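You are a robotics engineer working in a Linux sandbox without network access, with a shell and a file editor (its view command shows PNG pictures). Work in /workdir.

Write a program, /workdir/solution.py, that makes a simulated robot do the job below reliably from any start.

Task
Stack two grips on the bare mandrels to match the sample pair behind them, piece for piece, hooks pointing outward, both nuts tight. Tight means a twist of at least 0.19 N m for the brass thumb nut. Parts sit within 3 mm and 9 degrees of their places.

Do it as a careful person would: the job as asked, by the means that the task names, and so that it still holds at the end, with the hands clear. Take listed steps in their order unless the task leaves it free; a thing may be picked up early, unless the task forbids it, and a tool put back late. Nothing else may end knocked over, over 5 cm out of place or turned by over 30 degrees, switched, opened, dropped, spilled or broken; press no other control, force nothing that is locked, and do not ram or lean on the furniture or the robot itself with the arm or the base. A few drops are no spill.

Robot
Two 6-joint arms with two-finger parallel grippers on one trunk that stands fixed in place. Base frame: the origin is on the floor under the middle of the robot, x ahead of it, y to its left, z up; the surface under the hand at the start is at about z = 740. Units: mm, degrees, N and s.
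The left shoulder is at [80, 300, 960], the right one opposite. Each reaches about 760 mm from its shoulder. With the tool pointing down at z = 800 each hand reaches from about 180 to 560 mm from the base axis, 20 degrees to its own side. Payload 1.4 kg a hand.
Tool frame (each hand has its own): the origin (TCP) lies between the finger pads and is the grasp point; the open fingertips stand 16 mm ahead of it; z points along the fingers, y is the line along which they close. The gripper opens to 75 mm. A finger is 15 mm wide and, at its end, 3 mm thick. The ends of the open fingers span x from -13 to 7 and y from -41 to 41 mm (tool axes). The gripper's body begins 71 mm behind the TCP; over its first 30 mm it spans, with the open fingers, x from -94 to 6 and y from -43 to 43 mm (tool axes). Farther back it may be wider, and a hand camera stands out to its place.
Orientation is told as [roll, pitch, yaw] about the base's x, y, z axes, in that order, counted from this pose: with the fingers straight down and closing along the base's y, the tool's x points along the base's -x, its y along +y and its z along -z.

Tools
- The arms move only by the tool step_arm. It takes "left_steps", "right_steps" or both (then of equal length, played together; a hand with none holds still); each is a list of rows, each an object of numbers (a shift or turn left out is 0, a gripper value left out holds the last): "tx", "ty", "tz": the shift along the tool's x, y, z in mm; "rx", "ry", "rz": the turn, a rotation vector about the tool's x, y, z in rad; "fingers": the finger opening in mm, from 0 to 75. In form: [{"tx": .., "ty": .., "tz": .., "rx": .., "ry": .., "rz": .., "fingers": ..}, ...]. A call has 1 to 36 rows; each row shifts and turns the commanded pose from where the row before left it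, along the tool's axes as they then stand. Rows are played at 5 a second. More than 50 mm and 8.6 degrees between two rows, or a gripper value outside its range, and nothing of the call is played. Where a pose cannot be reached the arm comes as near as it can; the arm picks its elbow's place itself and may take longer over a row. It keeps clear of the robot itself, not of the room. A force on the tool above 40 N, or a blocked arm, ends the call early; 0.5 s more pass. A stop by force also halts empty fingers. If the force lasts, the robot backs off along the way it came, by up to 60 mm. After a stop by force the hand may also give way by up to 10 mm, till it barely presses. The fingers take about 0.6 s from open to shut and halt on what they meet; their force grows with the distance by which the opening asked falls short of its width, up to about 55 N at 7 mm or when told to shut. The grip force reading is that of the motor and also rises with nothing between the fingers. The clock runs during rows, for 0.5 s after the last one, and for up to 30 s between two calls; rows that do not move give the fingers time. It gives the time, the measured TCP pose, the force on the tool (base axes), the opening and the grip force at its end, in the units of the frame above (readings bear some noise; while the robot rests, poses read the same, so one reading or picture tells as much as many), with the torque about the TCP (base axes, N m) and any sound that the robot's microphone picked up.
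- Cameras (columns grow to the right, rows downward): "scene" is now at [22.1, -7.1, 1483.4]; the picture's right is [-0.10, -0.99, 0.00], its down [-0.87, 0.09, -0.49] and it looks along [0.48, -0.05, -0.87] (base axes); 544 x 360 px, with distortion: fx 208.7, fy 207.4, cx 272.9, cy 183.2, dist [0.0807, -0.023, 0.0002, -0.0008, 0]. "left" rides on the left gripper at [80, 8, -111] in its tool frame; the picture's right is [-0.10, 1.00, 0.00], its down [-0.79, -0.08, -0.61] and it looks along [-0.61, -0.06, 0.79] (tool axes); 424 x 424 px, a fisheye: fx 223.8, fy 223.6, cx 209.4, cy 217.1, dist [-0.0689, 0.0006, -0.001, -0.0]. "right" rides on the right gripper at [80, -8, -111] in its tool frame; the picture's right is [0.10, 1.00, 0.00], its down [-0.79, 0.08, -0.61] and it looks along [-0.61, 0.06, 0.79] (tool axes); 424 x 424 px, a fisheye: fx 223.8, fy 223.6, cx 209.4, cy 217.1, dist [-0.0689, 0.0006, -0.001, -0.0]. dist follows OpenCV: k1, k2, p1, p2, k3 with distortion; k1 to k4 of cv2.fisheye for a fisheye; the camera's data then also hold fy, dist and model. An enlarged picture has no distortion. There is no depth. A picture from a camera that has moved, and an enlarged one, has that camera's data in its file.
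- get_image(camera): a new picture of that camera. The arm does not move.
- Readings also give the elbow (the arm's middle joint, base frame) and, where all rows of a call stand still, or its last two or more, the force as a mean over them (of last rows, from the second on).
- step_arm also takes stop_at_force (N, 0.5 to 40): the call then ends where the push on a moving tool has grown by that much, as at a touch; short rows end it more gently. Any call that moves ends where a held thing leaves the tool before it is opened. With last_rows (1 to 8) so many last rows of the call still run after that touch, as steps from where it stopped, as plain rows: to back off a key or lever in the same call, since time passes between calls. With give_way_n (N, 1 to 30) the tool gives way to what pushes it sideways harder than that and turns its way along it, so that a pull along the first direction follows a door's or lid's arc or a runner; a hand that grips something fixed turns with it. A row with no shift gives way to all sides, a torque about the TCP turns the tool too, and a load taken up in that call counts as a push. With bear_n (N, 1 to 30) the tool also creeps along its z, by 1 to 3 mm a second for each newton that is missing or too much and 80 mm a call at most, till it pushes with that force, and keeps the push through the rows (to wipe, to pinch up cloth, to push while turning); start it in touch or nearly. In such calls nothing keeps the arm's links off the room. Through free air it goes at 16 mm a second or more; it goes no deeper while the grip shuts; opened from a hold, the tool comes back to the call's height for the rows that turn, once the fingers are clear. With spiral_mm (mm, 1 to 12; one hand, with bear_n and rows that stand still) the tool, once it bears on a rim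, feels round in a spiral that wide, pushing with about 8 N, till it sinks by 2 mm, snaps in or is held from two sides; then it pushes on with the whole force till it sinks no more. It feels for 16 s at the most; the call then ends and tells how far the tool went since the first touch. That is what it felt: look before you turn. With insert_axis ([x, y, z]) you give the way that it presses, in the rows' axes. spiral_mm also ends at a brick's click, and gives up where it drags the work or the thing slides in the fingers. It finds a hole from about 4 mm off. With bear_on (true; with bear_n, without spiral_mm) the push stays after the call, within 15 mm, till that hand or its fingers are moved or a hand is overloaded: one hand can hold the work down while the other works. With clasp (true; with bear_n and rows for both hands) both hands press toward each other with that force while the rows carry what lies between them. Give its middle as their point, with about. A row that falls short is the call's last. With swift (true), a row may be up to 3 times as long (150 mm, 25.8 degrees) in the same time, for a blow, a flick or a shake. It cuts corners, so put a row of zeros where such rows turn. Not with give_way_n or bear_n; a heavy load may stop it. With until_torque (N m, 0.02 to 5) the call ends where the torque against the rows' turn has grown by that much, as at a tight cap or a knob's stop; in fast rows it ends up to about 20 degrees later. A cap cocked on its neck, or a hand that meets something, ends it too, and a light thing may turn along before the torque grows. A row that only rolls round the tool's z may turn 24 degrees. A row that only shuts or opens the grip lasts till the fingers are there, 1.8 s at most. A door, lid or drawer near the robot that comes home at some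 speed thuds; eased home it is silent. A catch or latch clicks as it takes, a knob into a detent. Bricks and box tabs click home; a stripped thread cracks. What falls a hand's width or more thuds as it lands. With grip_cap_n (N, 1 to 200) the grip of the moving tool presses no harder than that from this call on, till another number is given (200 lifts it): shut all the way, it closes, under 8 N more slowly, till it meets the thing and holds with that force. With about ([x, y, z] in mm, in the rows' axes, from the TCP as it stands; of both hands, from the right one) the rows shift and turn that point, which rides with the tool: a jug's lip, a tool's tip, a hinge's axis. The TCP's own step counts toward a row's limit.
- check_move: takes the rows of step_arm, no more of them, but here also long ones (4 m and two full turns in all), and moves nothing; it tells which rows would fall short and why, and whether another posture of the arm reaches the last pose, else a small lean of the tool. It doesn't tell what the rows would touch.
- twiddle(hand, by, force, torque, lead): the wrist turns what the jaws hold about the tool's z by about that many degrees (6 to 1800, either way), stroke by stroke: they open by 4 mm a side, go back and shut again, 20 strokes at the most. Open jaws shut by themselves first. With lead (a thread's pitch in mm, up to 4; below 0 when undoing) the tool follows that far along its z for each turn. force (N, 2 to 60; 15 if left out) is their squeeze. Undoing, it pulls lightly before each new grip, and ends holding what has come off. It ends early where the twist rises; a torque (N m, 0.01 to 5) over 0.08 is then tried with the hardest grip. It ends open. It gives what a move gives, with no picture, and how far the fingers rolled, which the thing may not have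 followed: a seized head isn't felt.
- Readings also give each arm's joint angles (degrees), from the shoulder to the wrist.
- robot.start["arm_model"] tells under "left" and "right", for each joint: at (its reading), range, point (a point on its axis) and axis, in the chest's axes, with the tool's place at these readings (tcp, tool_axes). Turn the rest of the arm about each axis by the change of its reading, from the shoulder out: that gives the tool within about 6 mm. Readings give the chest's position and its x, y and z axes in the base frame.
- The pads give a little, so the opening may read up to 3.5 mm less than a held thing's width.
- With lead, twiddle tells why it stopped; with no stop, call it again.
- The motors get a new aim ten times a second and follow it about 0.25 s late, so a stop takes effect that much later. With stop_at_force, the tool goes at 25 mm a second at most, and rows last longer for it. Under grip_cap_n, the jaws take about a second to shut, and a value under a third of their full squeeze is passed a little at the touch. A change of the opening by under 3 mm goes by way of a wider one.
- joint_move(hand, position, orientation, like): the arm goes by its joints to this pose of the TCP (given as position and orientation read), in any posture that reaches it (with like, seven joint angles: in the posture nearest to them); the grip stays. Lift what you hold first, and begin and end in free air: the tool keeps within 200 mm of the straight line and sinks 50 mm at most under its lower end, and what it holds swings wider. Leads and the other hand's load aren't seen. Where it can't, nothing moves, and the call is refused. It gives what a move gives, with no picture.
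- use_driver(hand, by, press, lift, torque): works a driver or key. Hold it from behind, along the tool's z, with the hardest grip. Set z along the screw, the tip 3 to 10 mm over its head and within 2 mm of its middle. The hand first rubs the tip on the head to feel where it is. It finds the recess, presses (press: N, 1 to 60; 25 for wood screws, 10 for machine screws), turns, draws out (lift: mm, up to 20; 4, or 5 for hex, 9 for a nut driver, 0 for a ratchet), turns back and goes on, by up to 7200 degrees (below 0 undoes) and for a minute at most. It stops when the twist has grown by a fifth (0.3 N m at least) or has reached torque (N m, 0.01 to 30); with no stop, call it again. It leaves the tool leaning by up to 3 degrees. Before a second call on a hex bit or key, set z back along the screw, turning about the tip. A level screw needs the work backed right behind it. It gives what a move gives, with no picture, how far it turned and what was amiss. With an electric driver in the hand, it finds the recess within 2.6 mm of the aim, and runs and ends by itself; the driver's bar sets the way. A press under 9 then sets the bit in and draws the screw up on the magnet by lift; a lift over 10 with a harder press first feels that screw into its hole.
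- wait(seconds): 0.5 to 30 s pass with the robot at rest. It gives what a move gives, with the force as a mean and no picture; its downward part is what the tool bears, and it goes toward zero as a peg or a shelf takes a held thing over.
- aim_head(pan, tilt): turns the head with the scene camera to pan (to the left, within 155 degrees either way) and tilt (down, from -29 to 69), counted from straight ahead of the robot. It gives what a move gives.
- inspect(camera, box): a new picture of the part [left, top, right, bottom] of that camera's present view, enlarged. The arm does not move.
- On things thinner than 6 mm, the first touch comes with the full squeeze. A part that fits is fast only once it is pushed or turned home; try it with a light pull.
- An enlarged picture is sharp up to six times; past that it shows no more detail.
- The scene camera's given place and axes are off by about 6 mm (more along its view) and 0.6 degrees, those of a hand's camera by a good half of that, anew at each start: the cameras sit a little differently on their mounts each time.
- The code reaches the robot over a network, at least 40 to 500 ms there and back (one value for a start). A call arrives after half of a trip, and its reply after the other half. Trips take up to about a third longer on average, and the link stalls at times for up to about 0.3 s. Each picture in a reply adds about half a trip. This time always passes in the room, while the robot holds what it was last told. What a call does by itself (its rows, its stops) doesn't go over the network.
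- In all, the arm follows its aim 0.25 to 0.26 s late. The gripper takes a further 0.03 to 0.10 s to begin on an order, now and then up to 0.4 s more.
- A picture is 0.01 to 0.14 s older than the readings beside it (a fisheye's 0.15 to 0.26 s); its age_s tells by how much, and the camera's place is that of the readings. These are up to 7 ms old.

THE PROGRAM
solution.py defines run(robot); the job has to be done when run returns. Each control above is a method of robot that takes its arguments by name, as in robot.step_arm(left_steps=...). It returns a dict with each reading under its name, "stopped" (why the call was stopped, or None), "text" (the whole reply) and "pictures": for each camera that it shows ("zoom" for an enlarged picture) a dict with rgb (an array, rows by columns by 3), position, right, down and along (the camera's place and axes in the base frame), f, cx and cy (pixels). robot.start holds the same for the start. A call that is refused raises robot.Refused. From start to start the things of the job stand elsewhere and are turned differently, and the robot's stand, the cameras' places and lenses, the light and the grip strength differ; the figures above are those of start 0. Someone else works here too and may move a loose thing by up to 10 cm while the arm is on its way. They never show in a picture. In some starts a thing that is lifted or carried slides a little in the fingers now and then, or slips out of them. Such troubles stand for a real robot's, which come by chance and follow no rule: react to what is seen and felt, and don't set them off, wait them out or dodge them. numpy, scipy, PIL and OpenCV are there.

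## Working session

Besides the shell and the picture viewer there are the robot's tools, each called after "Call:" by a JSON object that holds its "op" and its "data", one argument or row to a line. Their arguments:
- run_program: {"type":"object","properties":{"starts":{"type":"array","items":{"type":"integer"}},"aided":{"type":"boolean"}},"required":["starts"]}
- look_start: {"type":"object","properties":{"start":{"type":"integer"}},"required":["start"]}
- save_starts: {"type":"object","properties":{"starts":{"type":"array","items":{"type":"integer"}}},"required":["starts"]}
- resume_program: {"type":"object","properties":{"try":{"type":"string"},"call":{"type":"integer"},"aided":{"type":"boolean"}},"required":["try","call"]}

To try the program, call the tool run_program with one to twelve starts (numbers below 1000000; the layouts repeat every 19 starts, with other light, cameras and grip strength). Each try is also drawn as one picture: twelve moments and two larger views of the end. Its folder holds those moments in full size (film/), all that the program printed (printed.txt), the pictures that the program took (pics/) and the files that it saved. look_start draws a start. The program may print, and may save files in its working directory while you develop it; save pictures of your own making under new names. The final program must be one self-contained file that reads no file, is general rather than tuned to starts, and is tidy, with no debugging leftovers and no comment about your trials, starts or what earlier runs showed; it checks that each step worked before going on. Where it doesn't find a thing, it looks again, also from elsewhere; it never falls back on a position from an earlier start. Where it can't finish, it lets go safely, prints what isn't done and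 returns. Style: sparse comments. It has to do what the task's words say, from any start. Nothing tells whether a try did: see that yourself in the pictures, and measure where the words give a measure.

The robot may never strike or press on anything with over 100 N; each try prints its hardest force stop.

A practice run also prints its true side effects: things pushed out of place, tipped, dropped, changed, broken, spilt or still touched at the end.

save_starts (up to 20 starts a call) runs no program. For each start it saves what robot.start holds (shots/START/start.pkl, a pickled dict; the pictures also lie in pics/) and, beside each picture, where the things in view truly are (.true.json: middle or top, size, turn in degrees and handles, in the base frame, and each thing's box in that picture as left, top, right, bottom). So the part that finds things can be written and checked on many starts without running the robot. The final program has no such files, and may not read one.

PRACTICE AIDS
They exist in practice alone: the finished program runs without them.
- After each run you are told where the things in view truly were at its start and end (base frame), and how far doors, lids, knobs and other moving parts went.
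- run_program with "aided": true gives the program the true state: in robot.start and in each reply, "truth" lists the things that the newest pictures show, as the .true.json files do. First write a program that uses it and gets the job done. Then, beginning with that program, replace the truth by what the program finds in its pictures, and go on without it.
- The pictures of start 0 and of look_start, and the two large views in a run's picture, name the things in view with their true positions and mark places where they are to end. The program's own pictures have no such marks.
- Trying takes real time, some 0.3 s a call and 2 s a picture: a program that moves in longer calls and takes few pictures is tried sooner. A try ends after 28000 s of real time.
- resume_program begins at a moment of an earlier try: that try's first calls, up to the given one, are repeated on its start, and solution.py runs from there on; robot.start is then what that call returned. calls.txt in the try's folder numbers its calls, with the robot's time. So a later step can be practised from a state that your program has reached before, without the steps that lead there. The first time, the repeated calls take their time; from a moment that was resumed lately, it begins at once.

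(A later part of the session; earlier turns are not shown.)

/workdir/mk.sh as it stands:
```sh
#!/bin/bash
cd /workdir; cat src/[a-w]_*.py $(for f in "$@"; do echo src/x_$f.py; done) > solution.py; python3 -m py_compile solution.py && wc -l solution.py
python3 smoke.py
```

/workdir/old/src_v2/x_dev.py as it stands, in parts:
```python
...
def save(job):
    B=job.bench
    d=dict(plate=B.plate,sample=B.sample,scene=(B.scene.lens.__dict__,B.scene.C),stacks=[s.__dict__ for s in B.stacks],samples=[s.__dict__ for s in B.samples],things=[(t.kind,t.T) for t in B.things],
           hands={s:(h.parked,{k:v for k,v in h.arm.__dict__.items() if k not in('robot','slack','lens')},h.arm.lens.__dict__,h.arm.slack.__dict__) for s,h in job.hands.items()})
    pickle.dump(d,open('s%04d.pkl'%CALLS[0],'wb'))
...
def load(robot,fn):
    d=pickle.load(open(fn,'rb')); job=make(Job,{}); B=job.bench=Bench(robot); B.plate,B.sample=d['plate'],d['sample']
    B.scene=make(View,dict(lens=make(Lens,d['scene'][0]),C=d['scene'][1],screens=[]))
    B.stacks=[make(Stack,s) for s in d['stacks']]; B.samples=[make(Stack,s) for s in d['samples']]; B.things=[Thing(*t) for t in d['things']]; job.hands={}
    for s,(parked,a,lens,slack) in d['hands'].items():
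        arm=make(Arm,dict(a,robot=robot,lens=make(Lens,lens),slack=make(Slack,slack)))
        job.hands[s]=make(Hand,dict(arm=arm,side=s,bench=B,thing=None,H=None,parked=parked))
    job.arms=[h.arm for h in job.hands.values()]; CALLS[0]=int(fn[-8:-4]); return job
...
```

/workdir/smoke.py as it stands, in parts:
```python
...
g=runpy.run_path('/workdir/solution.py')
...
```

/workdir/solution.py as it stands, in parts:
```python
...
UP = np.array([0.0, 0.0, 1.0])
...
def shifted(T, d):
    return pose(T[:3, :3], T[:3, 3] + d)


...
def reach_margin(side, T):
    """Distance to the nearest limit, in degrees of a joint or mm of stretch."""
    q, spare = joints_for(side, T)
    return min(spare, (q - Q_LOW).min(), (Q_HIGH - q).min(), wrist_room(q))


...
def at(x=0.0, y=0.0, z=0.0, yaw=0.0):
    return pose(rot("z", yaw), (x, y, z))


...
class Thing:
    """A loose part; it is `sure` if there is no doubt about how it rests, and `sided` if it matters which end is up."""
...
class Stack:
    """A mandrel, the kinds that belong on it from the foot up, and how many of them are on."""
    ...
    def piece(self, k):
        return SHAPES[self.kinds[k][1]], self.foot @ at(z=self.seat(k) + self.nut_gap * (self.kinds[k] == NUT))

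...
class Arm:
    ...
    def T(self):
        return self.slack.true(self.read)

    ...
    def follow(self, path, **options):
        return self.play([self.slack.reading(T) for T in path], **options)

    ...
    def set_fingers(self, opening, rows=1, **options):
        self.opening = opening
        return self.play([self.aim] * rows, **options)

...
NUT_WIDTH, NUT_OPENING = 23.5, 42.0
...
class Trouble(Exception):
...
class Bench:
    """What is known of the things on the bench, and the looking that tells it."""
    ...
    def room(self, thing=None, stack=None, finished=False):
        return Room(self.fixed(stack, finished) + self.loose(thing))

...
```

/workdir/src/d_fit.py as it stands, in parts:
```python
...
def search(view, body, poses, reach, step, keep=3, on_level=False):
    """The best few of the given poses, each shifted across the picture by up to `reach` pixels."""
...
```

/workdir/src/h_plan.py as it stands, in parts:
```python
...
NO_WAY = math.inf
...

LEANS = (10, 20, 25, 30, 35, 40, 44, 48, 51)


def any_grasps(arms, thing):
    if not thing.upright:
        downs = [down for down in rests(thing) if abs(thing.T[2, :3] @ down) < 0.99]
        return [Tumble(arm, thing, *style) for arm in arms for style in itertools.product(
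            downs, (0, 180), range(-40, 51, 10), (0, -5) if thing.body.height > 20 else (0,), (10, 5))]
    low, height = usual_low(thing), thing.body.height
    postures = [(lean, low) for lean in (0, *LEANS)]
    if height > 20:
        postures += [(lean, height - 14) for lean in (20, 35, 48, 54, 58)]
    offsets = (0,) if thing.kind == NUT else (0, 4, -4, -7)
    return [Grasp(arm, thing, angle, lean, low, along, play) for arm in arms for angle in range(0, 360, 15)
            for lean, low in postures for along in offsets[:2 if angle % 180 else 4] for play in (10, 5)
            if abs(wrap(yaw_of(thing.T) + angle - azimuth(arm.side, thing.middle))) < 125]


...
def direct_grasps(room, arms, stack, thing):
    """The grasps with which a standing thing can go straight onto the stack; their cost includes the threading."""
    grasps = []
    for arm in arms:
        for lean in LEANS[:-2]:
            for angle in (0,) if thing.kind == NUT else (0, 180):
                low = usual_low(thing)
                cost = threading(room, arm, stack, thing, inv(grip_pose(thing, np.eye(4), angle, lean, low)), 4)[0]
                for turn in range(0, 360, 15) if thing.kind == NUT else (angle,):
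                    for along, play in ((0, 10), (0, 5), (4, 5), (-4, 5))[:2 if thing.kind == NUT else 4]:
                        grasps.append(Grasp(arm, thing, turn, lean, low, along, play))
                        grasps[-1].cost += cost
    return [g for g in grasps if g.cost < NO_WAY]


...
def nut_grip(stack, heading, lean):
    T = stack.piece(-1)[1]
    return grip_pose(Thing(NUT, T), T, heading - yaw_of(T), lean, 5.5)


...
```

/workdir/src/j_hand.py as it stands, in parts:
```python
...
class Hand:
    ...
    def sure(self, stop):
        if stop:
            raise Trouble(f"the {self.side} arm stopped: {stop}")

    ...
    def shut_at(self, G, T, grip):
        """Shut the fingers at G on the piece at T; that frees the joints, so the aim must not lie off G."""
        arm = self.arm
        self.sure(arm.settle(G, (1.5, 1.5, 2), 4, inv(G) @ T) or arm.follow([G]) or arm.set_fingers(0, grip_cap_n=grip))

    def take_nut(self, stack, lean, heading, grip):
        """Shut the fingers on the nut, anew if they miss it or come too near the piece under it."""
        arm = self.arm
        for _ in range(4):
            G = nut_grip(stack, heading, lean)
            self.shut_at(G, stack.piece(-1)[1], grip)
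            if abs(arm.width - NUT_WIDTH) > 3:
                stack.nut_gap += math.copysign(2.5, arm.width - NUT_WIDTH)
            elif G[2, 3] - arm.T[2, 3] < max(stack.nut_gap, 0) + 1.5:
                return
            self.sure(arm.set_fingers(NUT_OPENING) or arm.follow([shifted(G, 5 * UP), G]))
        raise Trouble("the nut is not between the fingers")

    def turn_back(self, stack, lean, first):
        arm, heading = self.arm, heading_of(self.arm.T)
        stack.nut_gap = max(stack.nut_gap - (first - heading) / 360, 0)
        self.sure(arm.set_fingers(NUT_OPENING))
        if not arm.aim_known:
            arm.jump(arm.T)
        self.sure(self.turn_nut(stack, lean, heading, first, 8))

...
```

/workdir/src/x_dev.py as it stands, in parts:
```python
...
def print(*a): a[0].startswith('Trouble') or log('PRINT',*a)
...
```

View /tmp/incid.png

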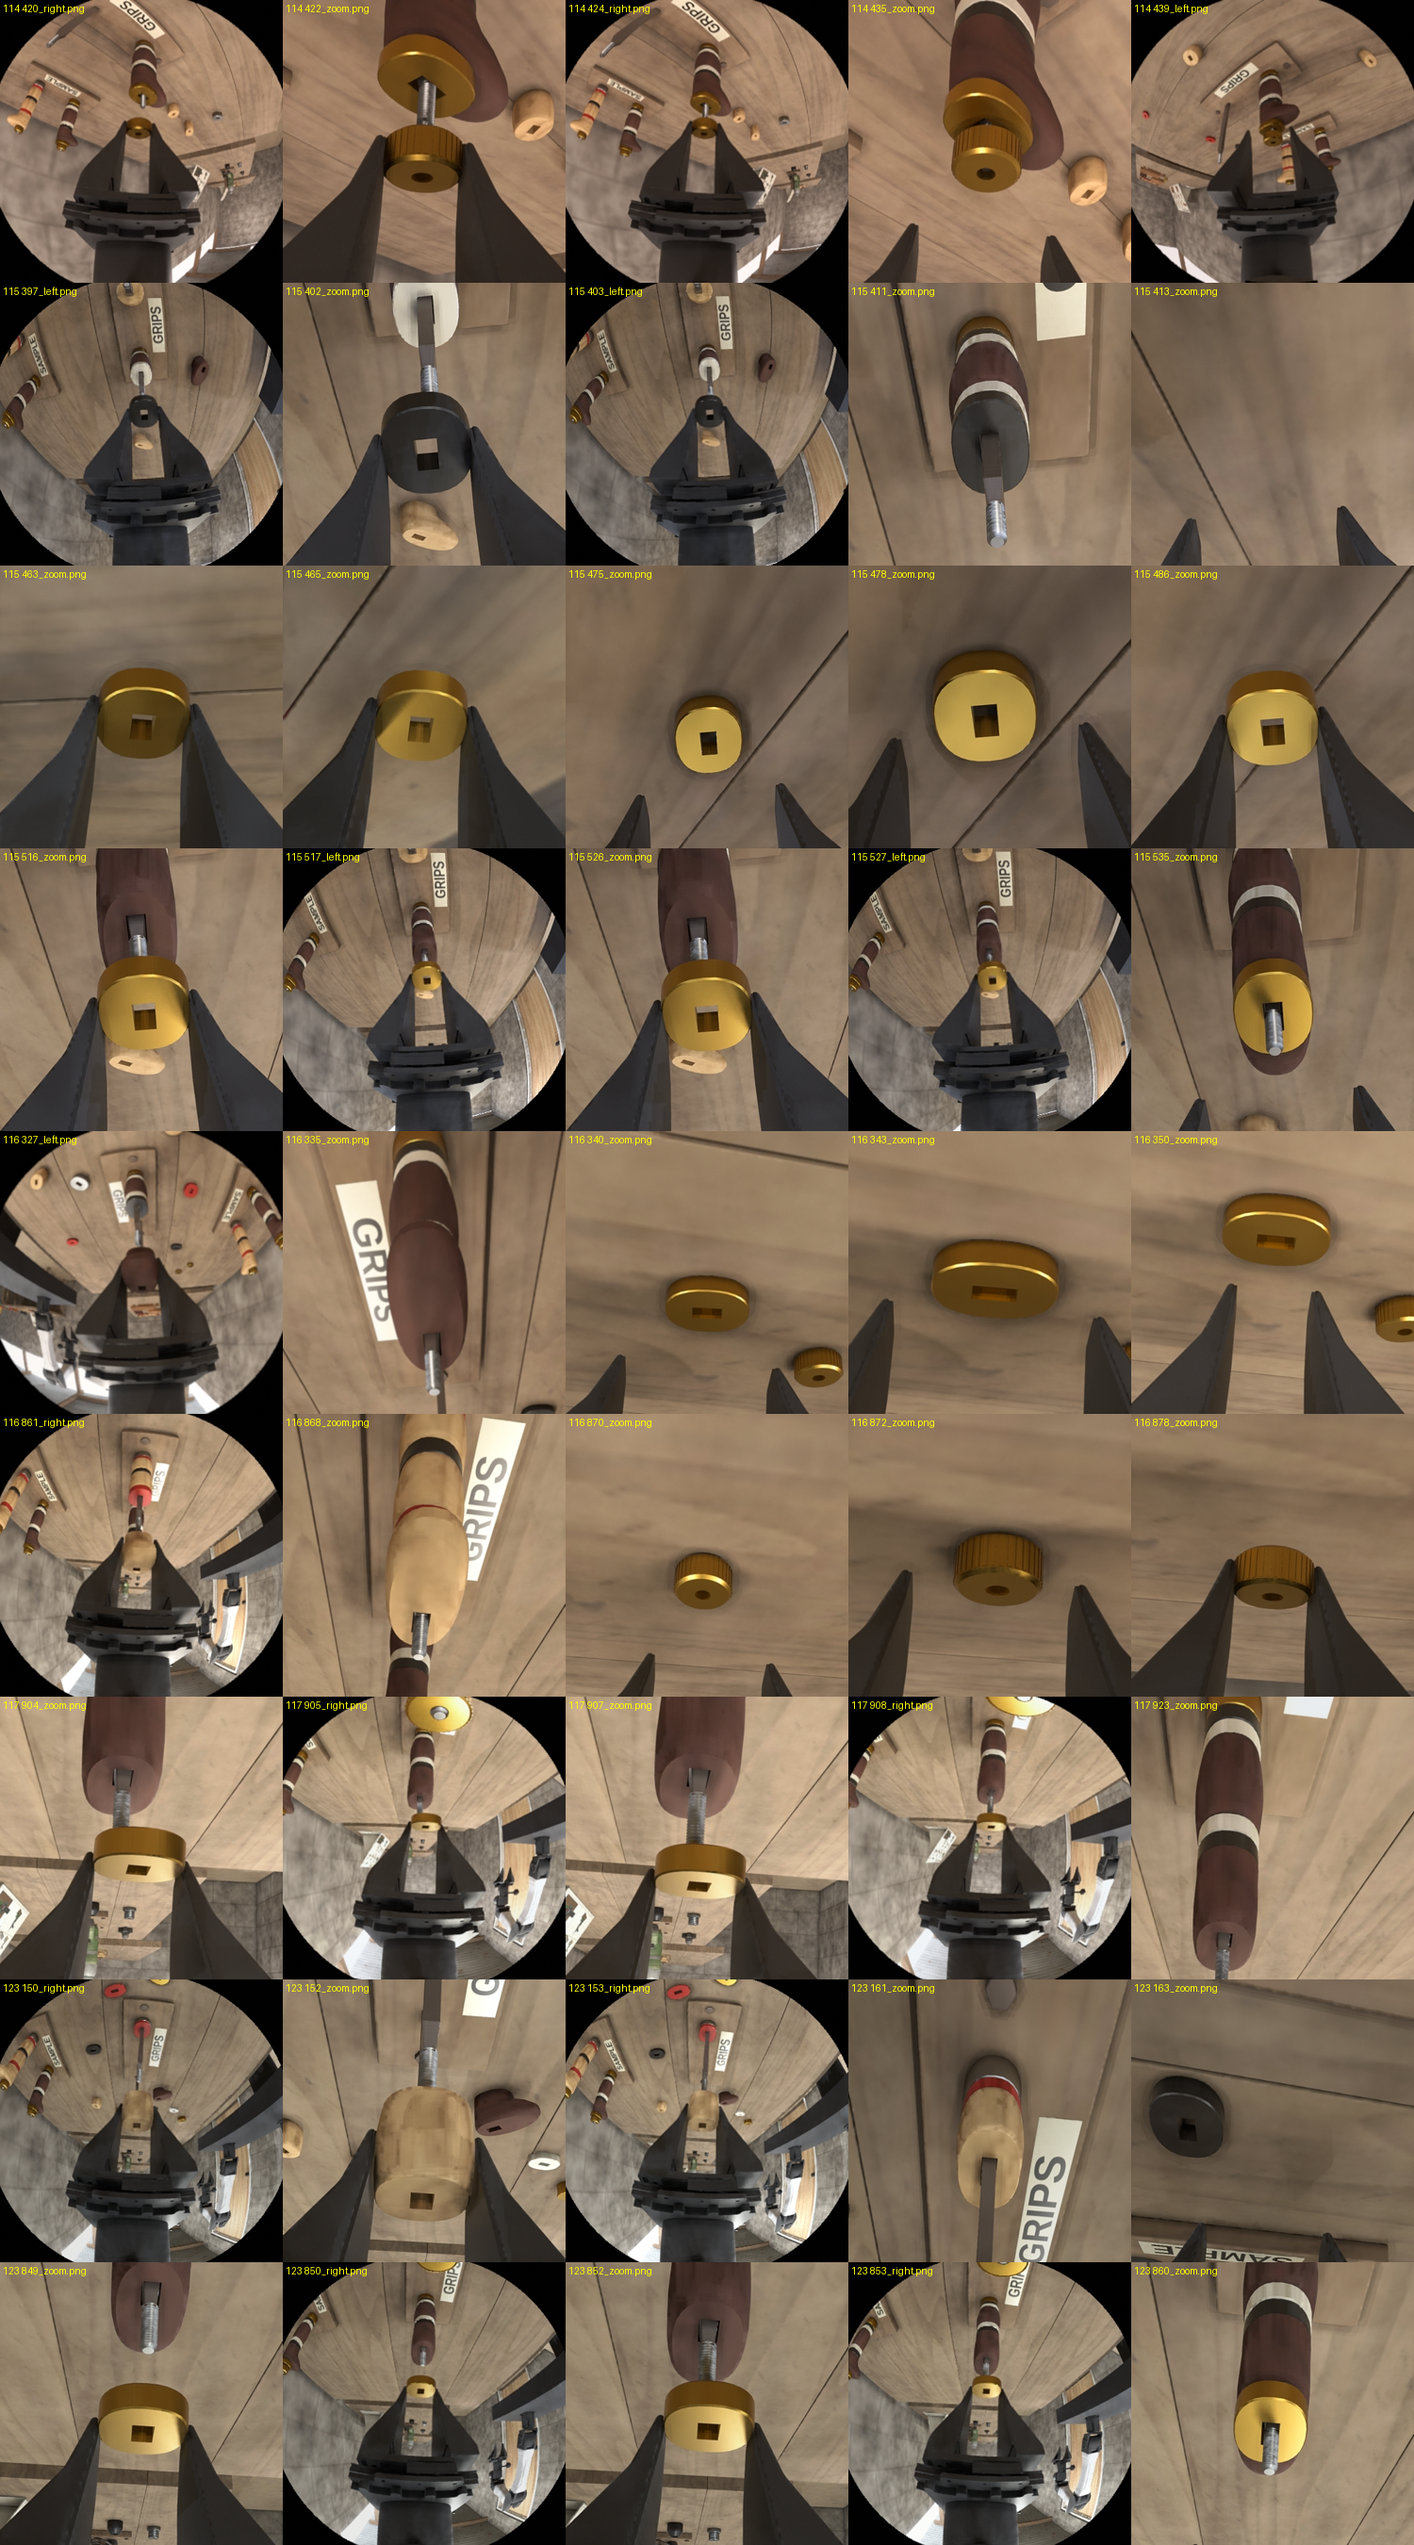

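```bash
cd /workdir; python3 - <<'E'
import glob,os,json
from PIL import Image, ImageDraw
d='runs/055_start117'
ps=sorted(glob.glob(d+'/pics/*.png'),key=lambda p:int(os.path.basename(p).split('_')[0]))
L=[l.split() for l in open(d+'/calls.txt')]
pc=[l for l in L if l[3] in('inspect','get_image')]
print(len(ps),len(pc))
ps2=ps[-len(pc):]
sel=[(p,c) for p,c in zip(ps2,pc) if 868<=int(os.path.basename(p).split('_')[0])<=950]
W=320
M=Image.new('RGB',(W*6,W*((len(sel)+5)//6)))
for i,(p,c) in enumerate(sel):
    j=json.load(open(p[:-3]+'json')); print(os.path.basename(p),c,j['position'],j['along'])
    im=Image.open(p).convert('RGB'); im.thumbnail((W,W)); M.paste(im,(i%6*W,i//6*W)); ImageDraw.Draw(M).text((i%6*W+3,i//6*W+3),os.path.basename(p)+' c'+c[0],fill='yellow')
M.save('/tmp/i117.png')
a=[int(c[0]) for p,c in sel if '908_' in p][0]
for l,m in zip(L[a-2:a+20],L[a-1:a+21]): print(m,'%.1f'%(float(m[1])-float(l[1])))
E
```

```text
240 237
872_zoom.png ['814', '1359.3', 's', 'inspect'] [220.5, -2.7, 870.1] [0.8025, -0.4312, -0.4124]
874_zoom.png ['816', '1364.8', 's', 'inspect'] [490.4, 251.3, 997.8] [-0.0167, -0.9258, -0.3777]
875_left.png ['817', '1365.1', 's', 'get_image'] [490.4, 251.3, 997.8] [-0.0167, -0.9258, -0.3777]
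877_zoom.png ['819', '1367.2', 's', 'inspect'] [491.1, 248.2, 981.6] [-0.022, -0.9288, -0.37]
878_left.png ['820', '1367.5', 's', 'get_image'] [491.2, 248.5, 981.7] [-0.0215, -0.9289, -0.3699]
890_zoom.png ['831', '1382.9', 's', 'inspect'] [491.1, 250.2, 998.9] [-0.0118, -0.93, -0.3674]
894_zoom.png ['835', '1398.5', 's', 'inspect'] [571.2, -302.5, 822.1] [0.9155, 0.399, -0.0508]
896_zoom.png ['837', '1400.1', 's', 'inspect'] [574.7, -307.1, 795.1] [0.9048, 0.4231, -0.0495]
901_zoom.png ['842', '1406.9', 's', 'inspect'] [571.2, -309.4, 810.1] [0.8986, 0.4334, -0.0686]
904_zoom.png ['845', '1413.0', 's', 'inspect'] [488.2, -18.8, 966.9] [-0.021, 0.9971, -0.0732]
905_right.png ['846', '1413.3', 's', 'get_image'] [488.1, -18.9, 966.7] [-0.0211, 0.9971, -0.0737]
907_zoom.png ['848', '1417.7', 's', 'inspect'] [492.8, -7.4, 961.6] [-0.0212, 0.9981, -0.0582]
908_right.png ['849', '1418.0', 's', 'get_image'] [491.3, -8.2, 959.0] [-0.022, 0.9976, -0.0651]
923_zoom.png ['864', '1441.2', 's', 'inspect'] [497.3, -8.6, 992.2] [-0.0145, 0.9995, -0.0297]
928_zoom.png ['869', '1452.9', 's', 'inspect'] [25.9, 0.1, 1486.9] [0.5287, 0.0008, -0.8488]
929_zoom.png ['870', '1453.1', 's', 'inspect'] [25.9, 0.1, 1486.9] [0.5287, 0.0008, -0.8488]
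930_zoom.png ['871', '1453.4', 's', 'inspect'] [25.9, 0.1, 1486.9] [0.5287, 0.0008, -0.8488]
931_zoom.png ['872', '1453.6', 's', 'inspect'] [25.9, 0.1, 1486.9] [0.5287, 0.0008, -0.8488]
932_zoom.png ['873', '1453.8', 's', 'inspect'] [25.9, 0.1, 1486.9] [0.5287, 0.0008, -0.8488]
933_zoom.png ['874', '1454.0', 's', 'inspect'] [25.9, 0.1, 1486.9] [0.5287, 0.0008, -0.8488]
937_zoom.png ['877', '1478.9', 's', 'inspect'] [565.7, 219.9, 823.0] [0.622, -0.781, -0.0562]
939_zoom.png ['879', '1480.9', 's', 'inspect'] [570.5, 219.0, 779.0] [0.605, -0.7942, -0.0556]
946_zoom.png ['886', '1489.7', 's', 'inspect'] [572.7, 219.8, 812.9] [0.5744, -0.8157, -0.0692]
949_zoom.png ['889', '1499.8', 's', 'inspect'] [328.9, 26.0, 940.1] [-0.2086, -0.0855, -0.9743]
['849', '1418.0', 's', 'get_image'] 0.3
['850', '1422.2', 's', 'step_arm'] 4.2
['851', '1423.0', 's', 'step_arm'] 0.8
['852', '1424.1', 's', 'step_arm'] 1.1
['853', '1425.1', 's', 'step_arm'] 1.0
['854', '1426.2', 's', 'step_arm'] 1.1
['855', '1427.0', 's', 'step_arm'] 0.8
['856', '1428.4', 's', 'step_arm'] 1.4
['857', '1430.2', 's', 'step_arm'] 1.8
['858', '1431.4', 's', 'step_arm'] 1.2
['859', '1433.2', 's', 'step_arm'] 1.8
['860', '1435.1', 's', 'step_arm'] 1.9
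['861', '1437.4', 's', 'step_arm'] 2.3
['862', '1438.6', 's', 'step_arm'] 1.2
['863', '1441.1', 's', 'step_arm'] 2.5
['864', '1441.2', 's', 'inspect'] 0.1
['865', '1443.3', 's', 'step_arm'] 2.1
['866', '1444.2', 's', 'step_arm'] 0.9
['867', '1445.1', 's', 'joint_move'] 0.9
['868', '1452.8', 's', 'step_arm'] 7.7
['869', '1452.9', 's', 'inspect'] 0.1
['870', '1453.1', 's', 'inspect'] 0.2
```

View /tmp/i117.png

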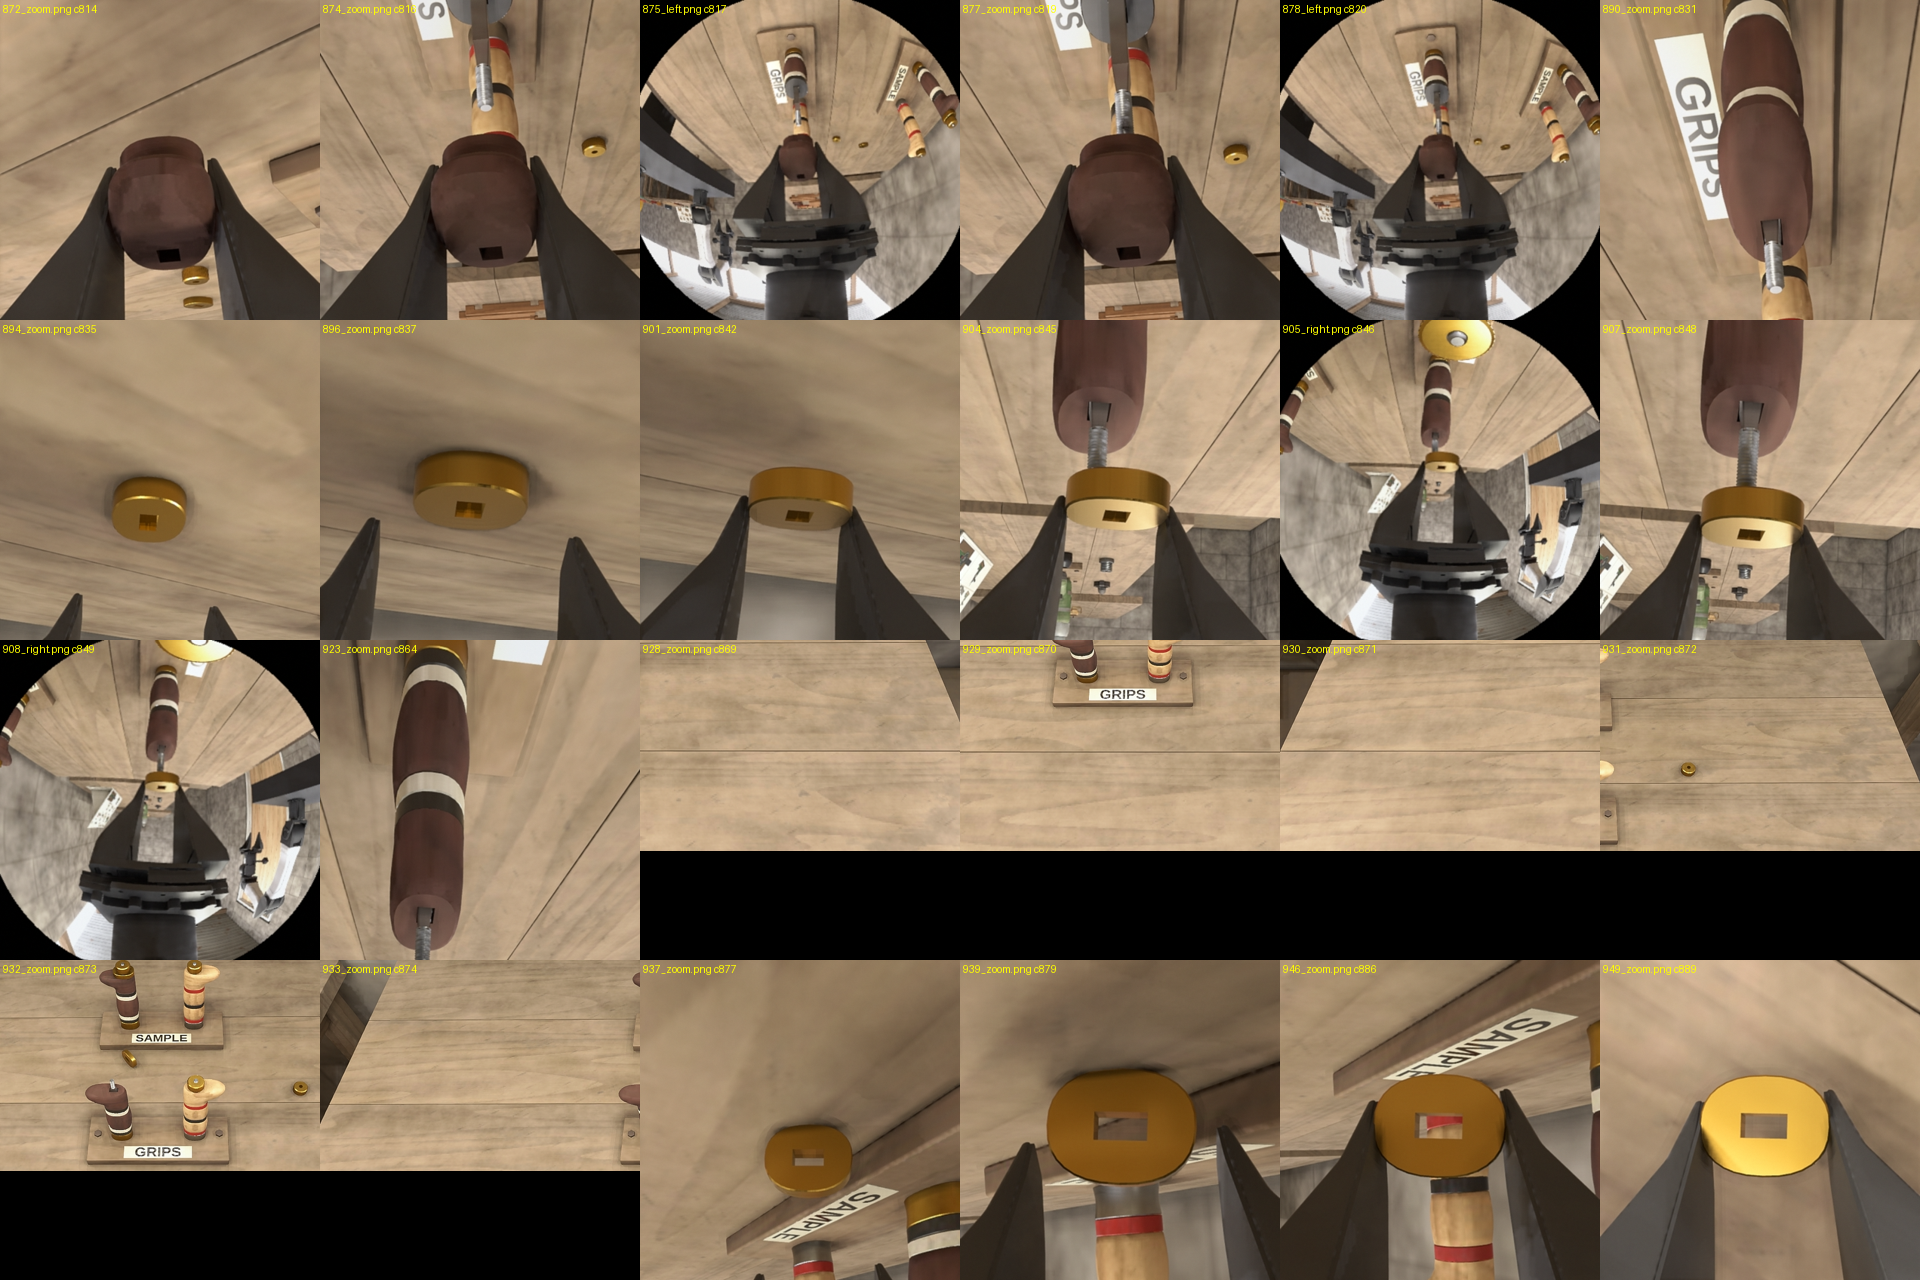

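```bash
cd /workdir; python3 - <<'E'
import glob,re,collections
C=collections.Counter(); M=collections.Counter()
for f in glob.glob('runs/050_start*/log.txt')+glob.glob('runs/03[0-9]_start*/log.txt'):
    for l in open(f):
        m=re.search(r'PICK (\w+) (\w+) ([\w ]+?) \[.*\((\d+), (-?\d+), [\d.]+, -?\d+\)',l)
        if m: last=(m[1],int(m[5]),m[3] if m[3] in('pommel','nut') else 'other')
        m=re.search(r'THREAD .* (\w+)$',l)
        if m: key=(last[1],'same' if last[0]==m[1] else 'cross',last[2]); C[key]+=1
        if 'MISS' in l: M[key]+=1
for k in sorted(C): print(k,C[k],M[k])
L=[l.split() for l in open('runs/055_start114/calls.txt')]
print(' '.join('%.1f'%(float(b[1])-float(a[1])) for a,b in zip(L[450:513],L[451:514])))
E
```

```text
(10, 'cross', 'other') 2 0
(10, 'same', 'other') 3 0
(20, 'cross', 'nut') 3 10
(20, 'cross', 'other') 9 2
(20, 'cross', 'pommel') 1 1
(20, 'same', 'nut') 10 2
(20, 'same', 'other') 8 1
(20, 'same', 'pommel') 1 0
(25, 'same', 'nut') 85 210
(25, 'same', 'other') 1 0
(30, 'cross', 'nut') 21 13
(30, 'same', 'nut') 27 49
(30, 'same', 'other') 372 69
(30, 'same', 'pommel') 60 27
(35, 'cross', 'nut') 14 11
(35, 'cross', 'other') 42 3
(35, 'cross', 'pommel') 11 3
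(35, 'same', 'nut') 5 5
(35, 'same', 'other') 186 34
(35, 'same', 'pommel') 27 1
(40, 'cross', 'nut') 2 1
(40, 'cross', 'other') 3 0
(40, 'same', 'nut') 2 2
(40, 'same', 'other') 64 8
(40, 'same', 'pommel') 5 0
(44, 'cross', 'other') 1 10
(44, 'same', 'other') 9 21
1.6 4.8 1.2 4.4 1.0 1.7 4.8 1.2 4.5 1.0 1.6 4.8 1.2 4.2 1.0 1.7 4.8 1.2 4.5 1.0 1.8 4.8 1.7 4.2 1.1 1.0 1.7 4.8 1.6 4.7 1.0 2.2 5.3 1.2 4.4 1.0 1.1 1.7 1.2 1.3 1.0 1.0 1.9 1.2 1.2 1.0 1.0 1.0 1.1 1.0 1.6 1.3 1.2 1.0 1.0 2.1 1.3 1.2 1.2 1.4 3.3 6.6 0.4
```

```bash
cd /workdir; export OMP_NUM_THREADS=1; mkdir -p old/src_v4; cp src/[a-w]_*.py old/src_v4/; python3 - <<'E'
s=open('src/h_plan.py').read()
assert s.count("LEANS[:-2]")==1
s=s.replace("LEANS = (10, 20, 25, 30, 35, 40, 44, 48, 51)\n","THREADING_LEANS = (10, 20, 25, 30, 35, 40)      # at more, the hand's camera loses sight of the fixture's plate\nLEANS = (0, *THREADING_LEANS, 44, 48, 51)\n")
s=s.replace("for lean in (0, *LEANS)]","for lean in LEANS]").replace("for lean in LEANS[:-2]:","for lean in THREADING_LEANS:")
open('src/h_plan.py','w').write(s)
s=open('src/j_hand.py').read()
a=s.index("    def take_nut("); b=s.index("    def turn_back(")
s=s[:a]+'''    def take_nut(self, stack, lean, heading, grip):
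        """Shut the fingers on the nut, anew if they miss it or come too near the piece under it."""
        arm, lift = self.arm, 0.0
        for _ in range(5):
            G = nut_grip(stack, heading, lean)
            self.shut_at(shifted(G, lift * UP), stack.piece(-1)[1], grip)
            if abs(arm.width - NUT_WIDTH) > 3:
                stack.nut_gap += math.copysign(2.5, arm.width - NUT_WIDTH)
            elif G[2, 3] - arm.T[2, 3] > max(stack.nut_gap, 0) + 1.5:
                lift += 0.8
            else:
                return
            self.sure(arm.set_fingers(NUT_OPENING) or arm.follow([shifted(G, z * UP) for z in (5, lift)]))
        raise Trouble("the fingers get no good hold of the nut")

'''+s[b:]
open('src/j_hand.py','w').write(s)
E
./mk.sh run; cp solution.py old/final_v5.py; diff old/final_v4.py solution.py; awk 'length>120' solution.py
cat > k63.py <<'E'
from dev import *
from multiprocessing import Pool
class A:
    def __init__(s,side): s.side=side; s.failures=[]
    def margin(s,T): return reach_margin(s.side,T)
def mk(d): s=Stack.__new__(Stack); s.__dict__.update(d); return s
def go(f):
    st=pickle.load(open(f,'rb'))['bench']; B=Bench(None); B.plate,B.sample=st['plate'],st['sample']
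    B.stacks=[mk(d) for d in st['stacks']]; B.samples=[mk(d) for d in st['samples']]; out=[]
    for s in B.stacks:
        for o in B.stacks: o.count=len(o.kinds)
        for k in (0,len(s.kinds)-3,len(s.kinds)-2,len(s.kinds)-1):
            s.count=k; t=Thing(s.kinds[k],at(350,0,740))
            out.append(sorted({g.style[1] for g in direct_grasps(B.room(None,s),[A('left'),A('right')],s,t)}))
    return B.plate[:2,3].round(),out
fs={}
for d in glob.glob('runs/050_start*')+glob.glob('runs/03[0-9]_start*'):
    f=sorted(glob.glob(d+'/k*_step.pkl'))[:1]
    if f:
        try: fs[tuple((pickle.load(open(f[0],'rb'))['bench']['plate'][:2,3]/50).round())]=f[0]
        except Exception: pass
with Pool(6) as P:
    for r in P.map(go,list(fs.values())): print(*r)
E
timeout 60 python3 k63.py
```

```text
2344 solution.py
undefined: set()
unknown attrs: set()
smoke ok
   0    0.0 /tmp/smoke

1395c1395,1396
< LEANS = (10, 20, 25, 30, 35, 40, 44, 48, 51)
---
> THREADING_LEANS = (10, 20, 25, 30, 35, 40)      # at more, the hand's camera loses sight of the fixture's plate
> LEANS = (0, *THREADING_LEANS, 44, 48, 51)
1404c1405
<     postures = [(lean, low) for lean in (0, *LEANS)]
---
>     postures = [(lean, low) for lean in LEANS]
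1454c1455
<         for lean in LEANS[:-2]:
---
>         for lean in THREADING_LEANS:
2080,2081c2081,2082
<         arm = self.arm
<         for _ in range(4):
---
>         arm, lift = self.arm, 0.0
>         for _ in range(5):
2083c2084
<             self.shut_at(G, stack.piece(-1)[1], grip)
---
>             self.shut_at(shifted(G, lift * UP), stack.piece(-1)[1], grip)
2086c2087,2089
<             elif G[2, 3] - arm.T[2, 3] < max(stack.nut_gap, 0) + 1.5:
---
>             elif G[2, 3] - arm.T[2, 3] > max(stack.nut_gap, 0) + 1.5:
>                 lift += 0.8
>             else:
2088,2089c2091,2092
<             self.sure(arm.set_fingers(NUT_OPENING) or arm.follow([shifted(G, 5 * UP), G]))
<         raise Trouble("the nut is not between the fingers")
---
>             self.sure(arm.set_fingers(NUT_OPENING) or arm.follow([shifted(G, z * UP) for z in (5, lift)]))
>         raise Trouble("the fingers get no good hold of the nut")
[499. -47.] [[35, 40], [35, 40], [35, 40], [25, 30, 35, 40], [30, 35, 40], [30, 35, 40], [30, 35, 40], [20, 25, 30, 35, 40]]
[502.  52.] [[30, 35, 40], [30, 35, 40], [30, 35, 40], [20, 25, 30, 35, 40], [40], [35, 40], [40], [25, 30, 35, 40]]
[501.  -1.] [[35, 40], [35, 40], [30, 35, 40], [20, 25, 30, 35, 40], [35, 40], [35, 40], [35, 40], [20, 25, 30, 35, 40]]
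[485. 101.] [[20, 25, 30, 35, 40], [20, 25, 30, 35, 40], [20, 25, 30, 35, 40], [10, 20, 25, 30, 35, 40], [30, 40], [30, 35, 40], [30, 35, 40], [20, 25, 30, 35, 40]]
[443. 288.] [[10, 20, 25, 30], [10, 20, 25, 30, 35], [10, 20, 25, 30, 35, 40], [10, 20, 25, 30, 35, 40], [10, 20, 25, 30], [10, 20, 25, 30, 35], [10, 20, 25, 30], [10, 20, 25, 30, 35, 40]]
```

```bash
cd /workdir; export OMP_NUM_THREADS=1; cp old/src_v4/h_plan.py src/h_plan.py; python3 - <<'E'
s=open('src/h_plan.py').read()
old="    return [g for g in grasps if g.cost < NO_WAY]\n"
assert s.count(old)==1
s=s.replace(old,"    grasps = [g for g in grasps if g.cost < NO_WAY]\n    return [g for g in grasps if g.style[1] <= CLEAR_LEAN] or grasps\n")
s=s.replace("LEANS = (10, 20, 25, 30, 35, 40, 44, 48, 51)\n","LEANS = (10, 20, 25, 30, 35, 40, 44, 48, 51)\nCLEAR_LEAN = 40     # at more, a hand over a mandrel sees little of the fixture\n")
open('src/h_plan.py','w').write(s)
E
./mk.sh run; cp solution.py old/final_v5.py; diff old/final_v4.py solution.py; awk 'length>120' solution.py; timeout 60 python3 k63.py
```

```text
2345 solution.py
undefined: set()
unknown attrs: set()
smoke ok
   0    0.0 /tmp/smoke

1395a1396
> CLEAR_LEAN = 40     # at more, a hand over a mandrel sees little of the fixture
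1462c1463,1464
<     return [g for g in grasps if g.cost < NO_WAY]
---
>     grasps = [g for g in grasps if g.cost < NO_WAY]
>     return [g for g in grasps if g.style[1] <= CLEAR_LEAN] or grasps
2080,2081c2082,2083
<         arm = self.arm
<         for _ in range(4):
---
>         arm, lift = self.arm, 0.0
>         for _ in range(5):
2083c2085
<             self.shut_at(G, stack.piece(-1)[1], grip)
---
>             self.shut_at(shifted(G, lift * UP), stack.piece(-1)[1], grip)
2086c2088,2090
<             elif G[2, 3] - arm.T[2, 3] < max(stack.nut_gap, 0) + 1.5:
---
>             elif G[2, 3] - arm.T[2, 3] > max(stack.nut_gap, 0) + 1.5:
>                 lift += 0.8
>             else:
2088,2089c2092,2093
<             self.sure(arm.set_fingers(NUT_OPENING) or arm.follow([shifted(G, 5 * UP), G]))
<         raise Trouble("the nut is not between the fingers")
---
>             self.sure(arm.set_fingers(NUT_OPENING) or arm.follow([shifted(G, z * UP) for z in (5, lift)]))
>         raise Trouble("the fingers get no good hold of the nut")
[499. -47.] [[35, 40], [35, 40], [35, 40], [25, 30, 35, 40], [30, 35, 40], [30, 35, 40], [30, 35, 40], [20, 25, 30, 35, 40]]
[502.  52.] [[30, 35, 40], [30, 35, 40], [30, 35, 40], [20, 25, 30, 35, 40], [40], [35, 40], [40], [25, 30, 35, 40]]
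[501.  -1.] [[35, 40], [35, 40], [30, 35, 40], [20, 25, 30, 35, 40], [35, 40], [35, 40], [35, 40], [20, 25, 30, 35, 40]]
[485. 101.] [[20, 25, 30, 35, 40], [20, 25, 30, 35, 40], [20, 25, 30, 35, 40], [10, 20, 25, 30, 35, 40], [30, 40], [30, 35, 40], [30, 35, 40], [20, 25, 30, 35, 40]]
[443. 288.] [[10, 20, 25, 30], [10, 20, 25, 30, 35], [10, 20, 25, 30, 35, 40], [10, 20, 25, 30, 35, 40], [10, 20, 25, 30], [10, 20, 25, 30, 35], [10, 20, 25, 30], [10, 20, 25, 30, 35, 40]]
```

```bash
cd /workdir; cmp solution.py old/final_v5.py && echo same; wc -l solution.py; python3 -c "import ast;ast.parse(open('solution.py').read());print('ok')"; diff old/final_v4.py solution.py
```

```text
same
2345 solution.py
ok
1395a1396
> CLEAR_LEAN = 40     # at more, a hand over a mandrel sees little of the fixture
1462c1463,1464
<     return [g for g in grasps if g.cost < NO_WAY]
---
>     grasps = [g for g in grasps if g.cost < NO_WAY]
>     return [g for g in grasps if g.style[1] <= CLEAR_LEAN] or grasps
2080,2081c2082,2083
<         arm = self.arm
<         for _ in range(4):
---
>         arm, lift = self.arm, 0.0
>         for _ in range(5):
2083c2085
<             self.shut_at(G, stack.piece(-1)[1], grip)
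---
>             self.shut_at(shifted(G, lift * UP), stack.piece(-1)[1], grip)
2086c2088,2090
<             elif G[2, 3] - arm.T[2, 3] < max(stack.nut_gap, 0) + 1.5:
---
>             elif G[2, 3] - arm.T[2, 3] > max(stack.nut_gap, 0) + 1.5:
>                 lift += 0.8
>             else:
2088,2089c2092,2093
<             self.sure(arm.set_fingers(NUT_OPENING) or arm.follow([shifted(G, 5 * UP), G]))
<         raise Trouble("the nut is not between the fingers")
---
>             self.sure(arm.set_fingers(NUT_OPENING) or arm.follow([shifted(G, z * UP) for z in (5, lift)]))
>         raise Trouble("the fingers get no good hold of the nut")
```

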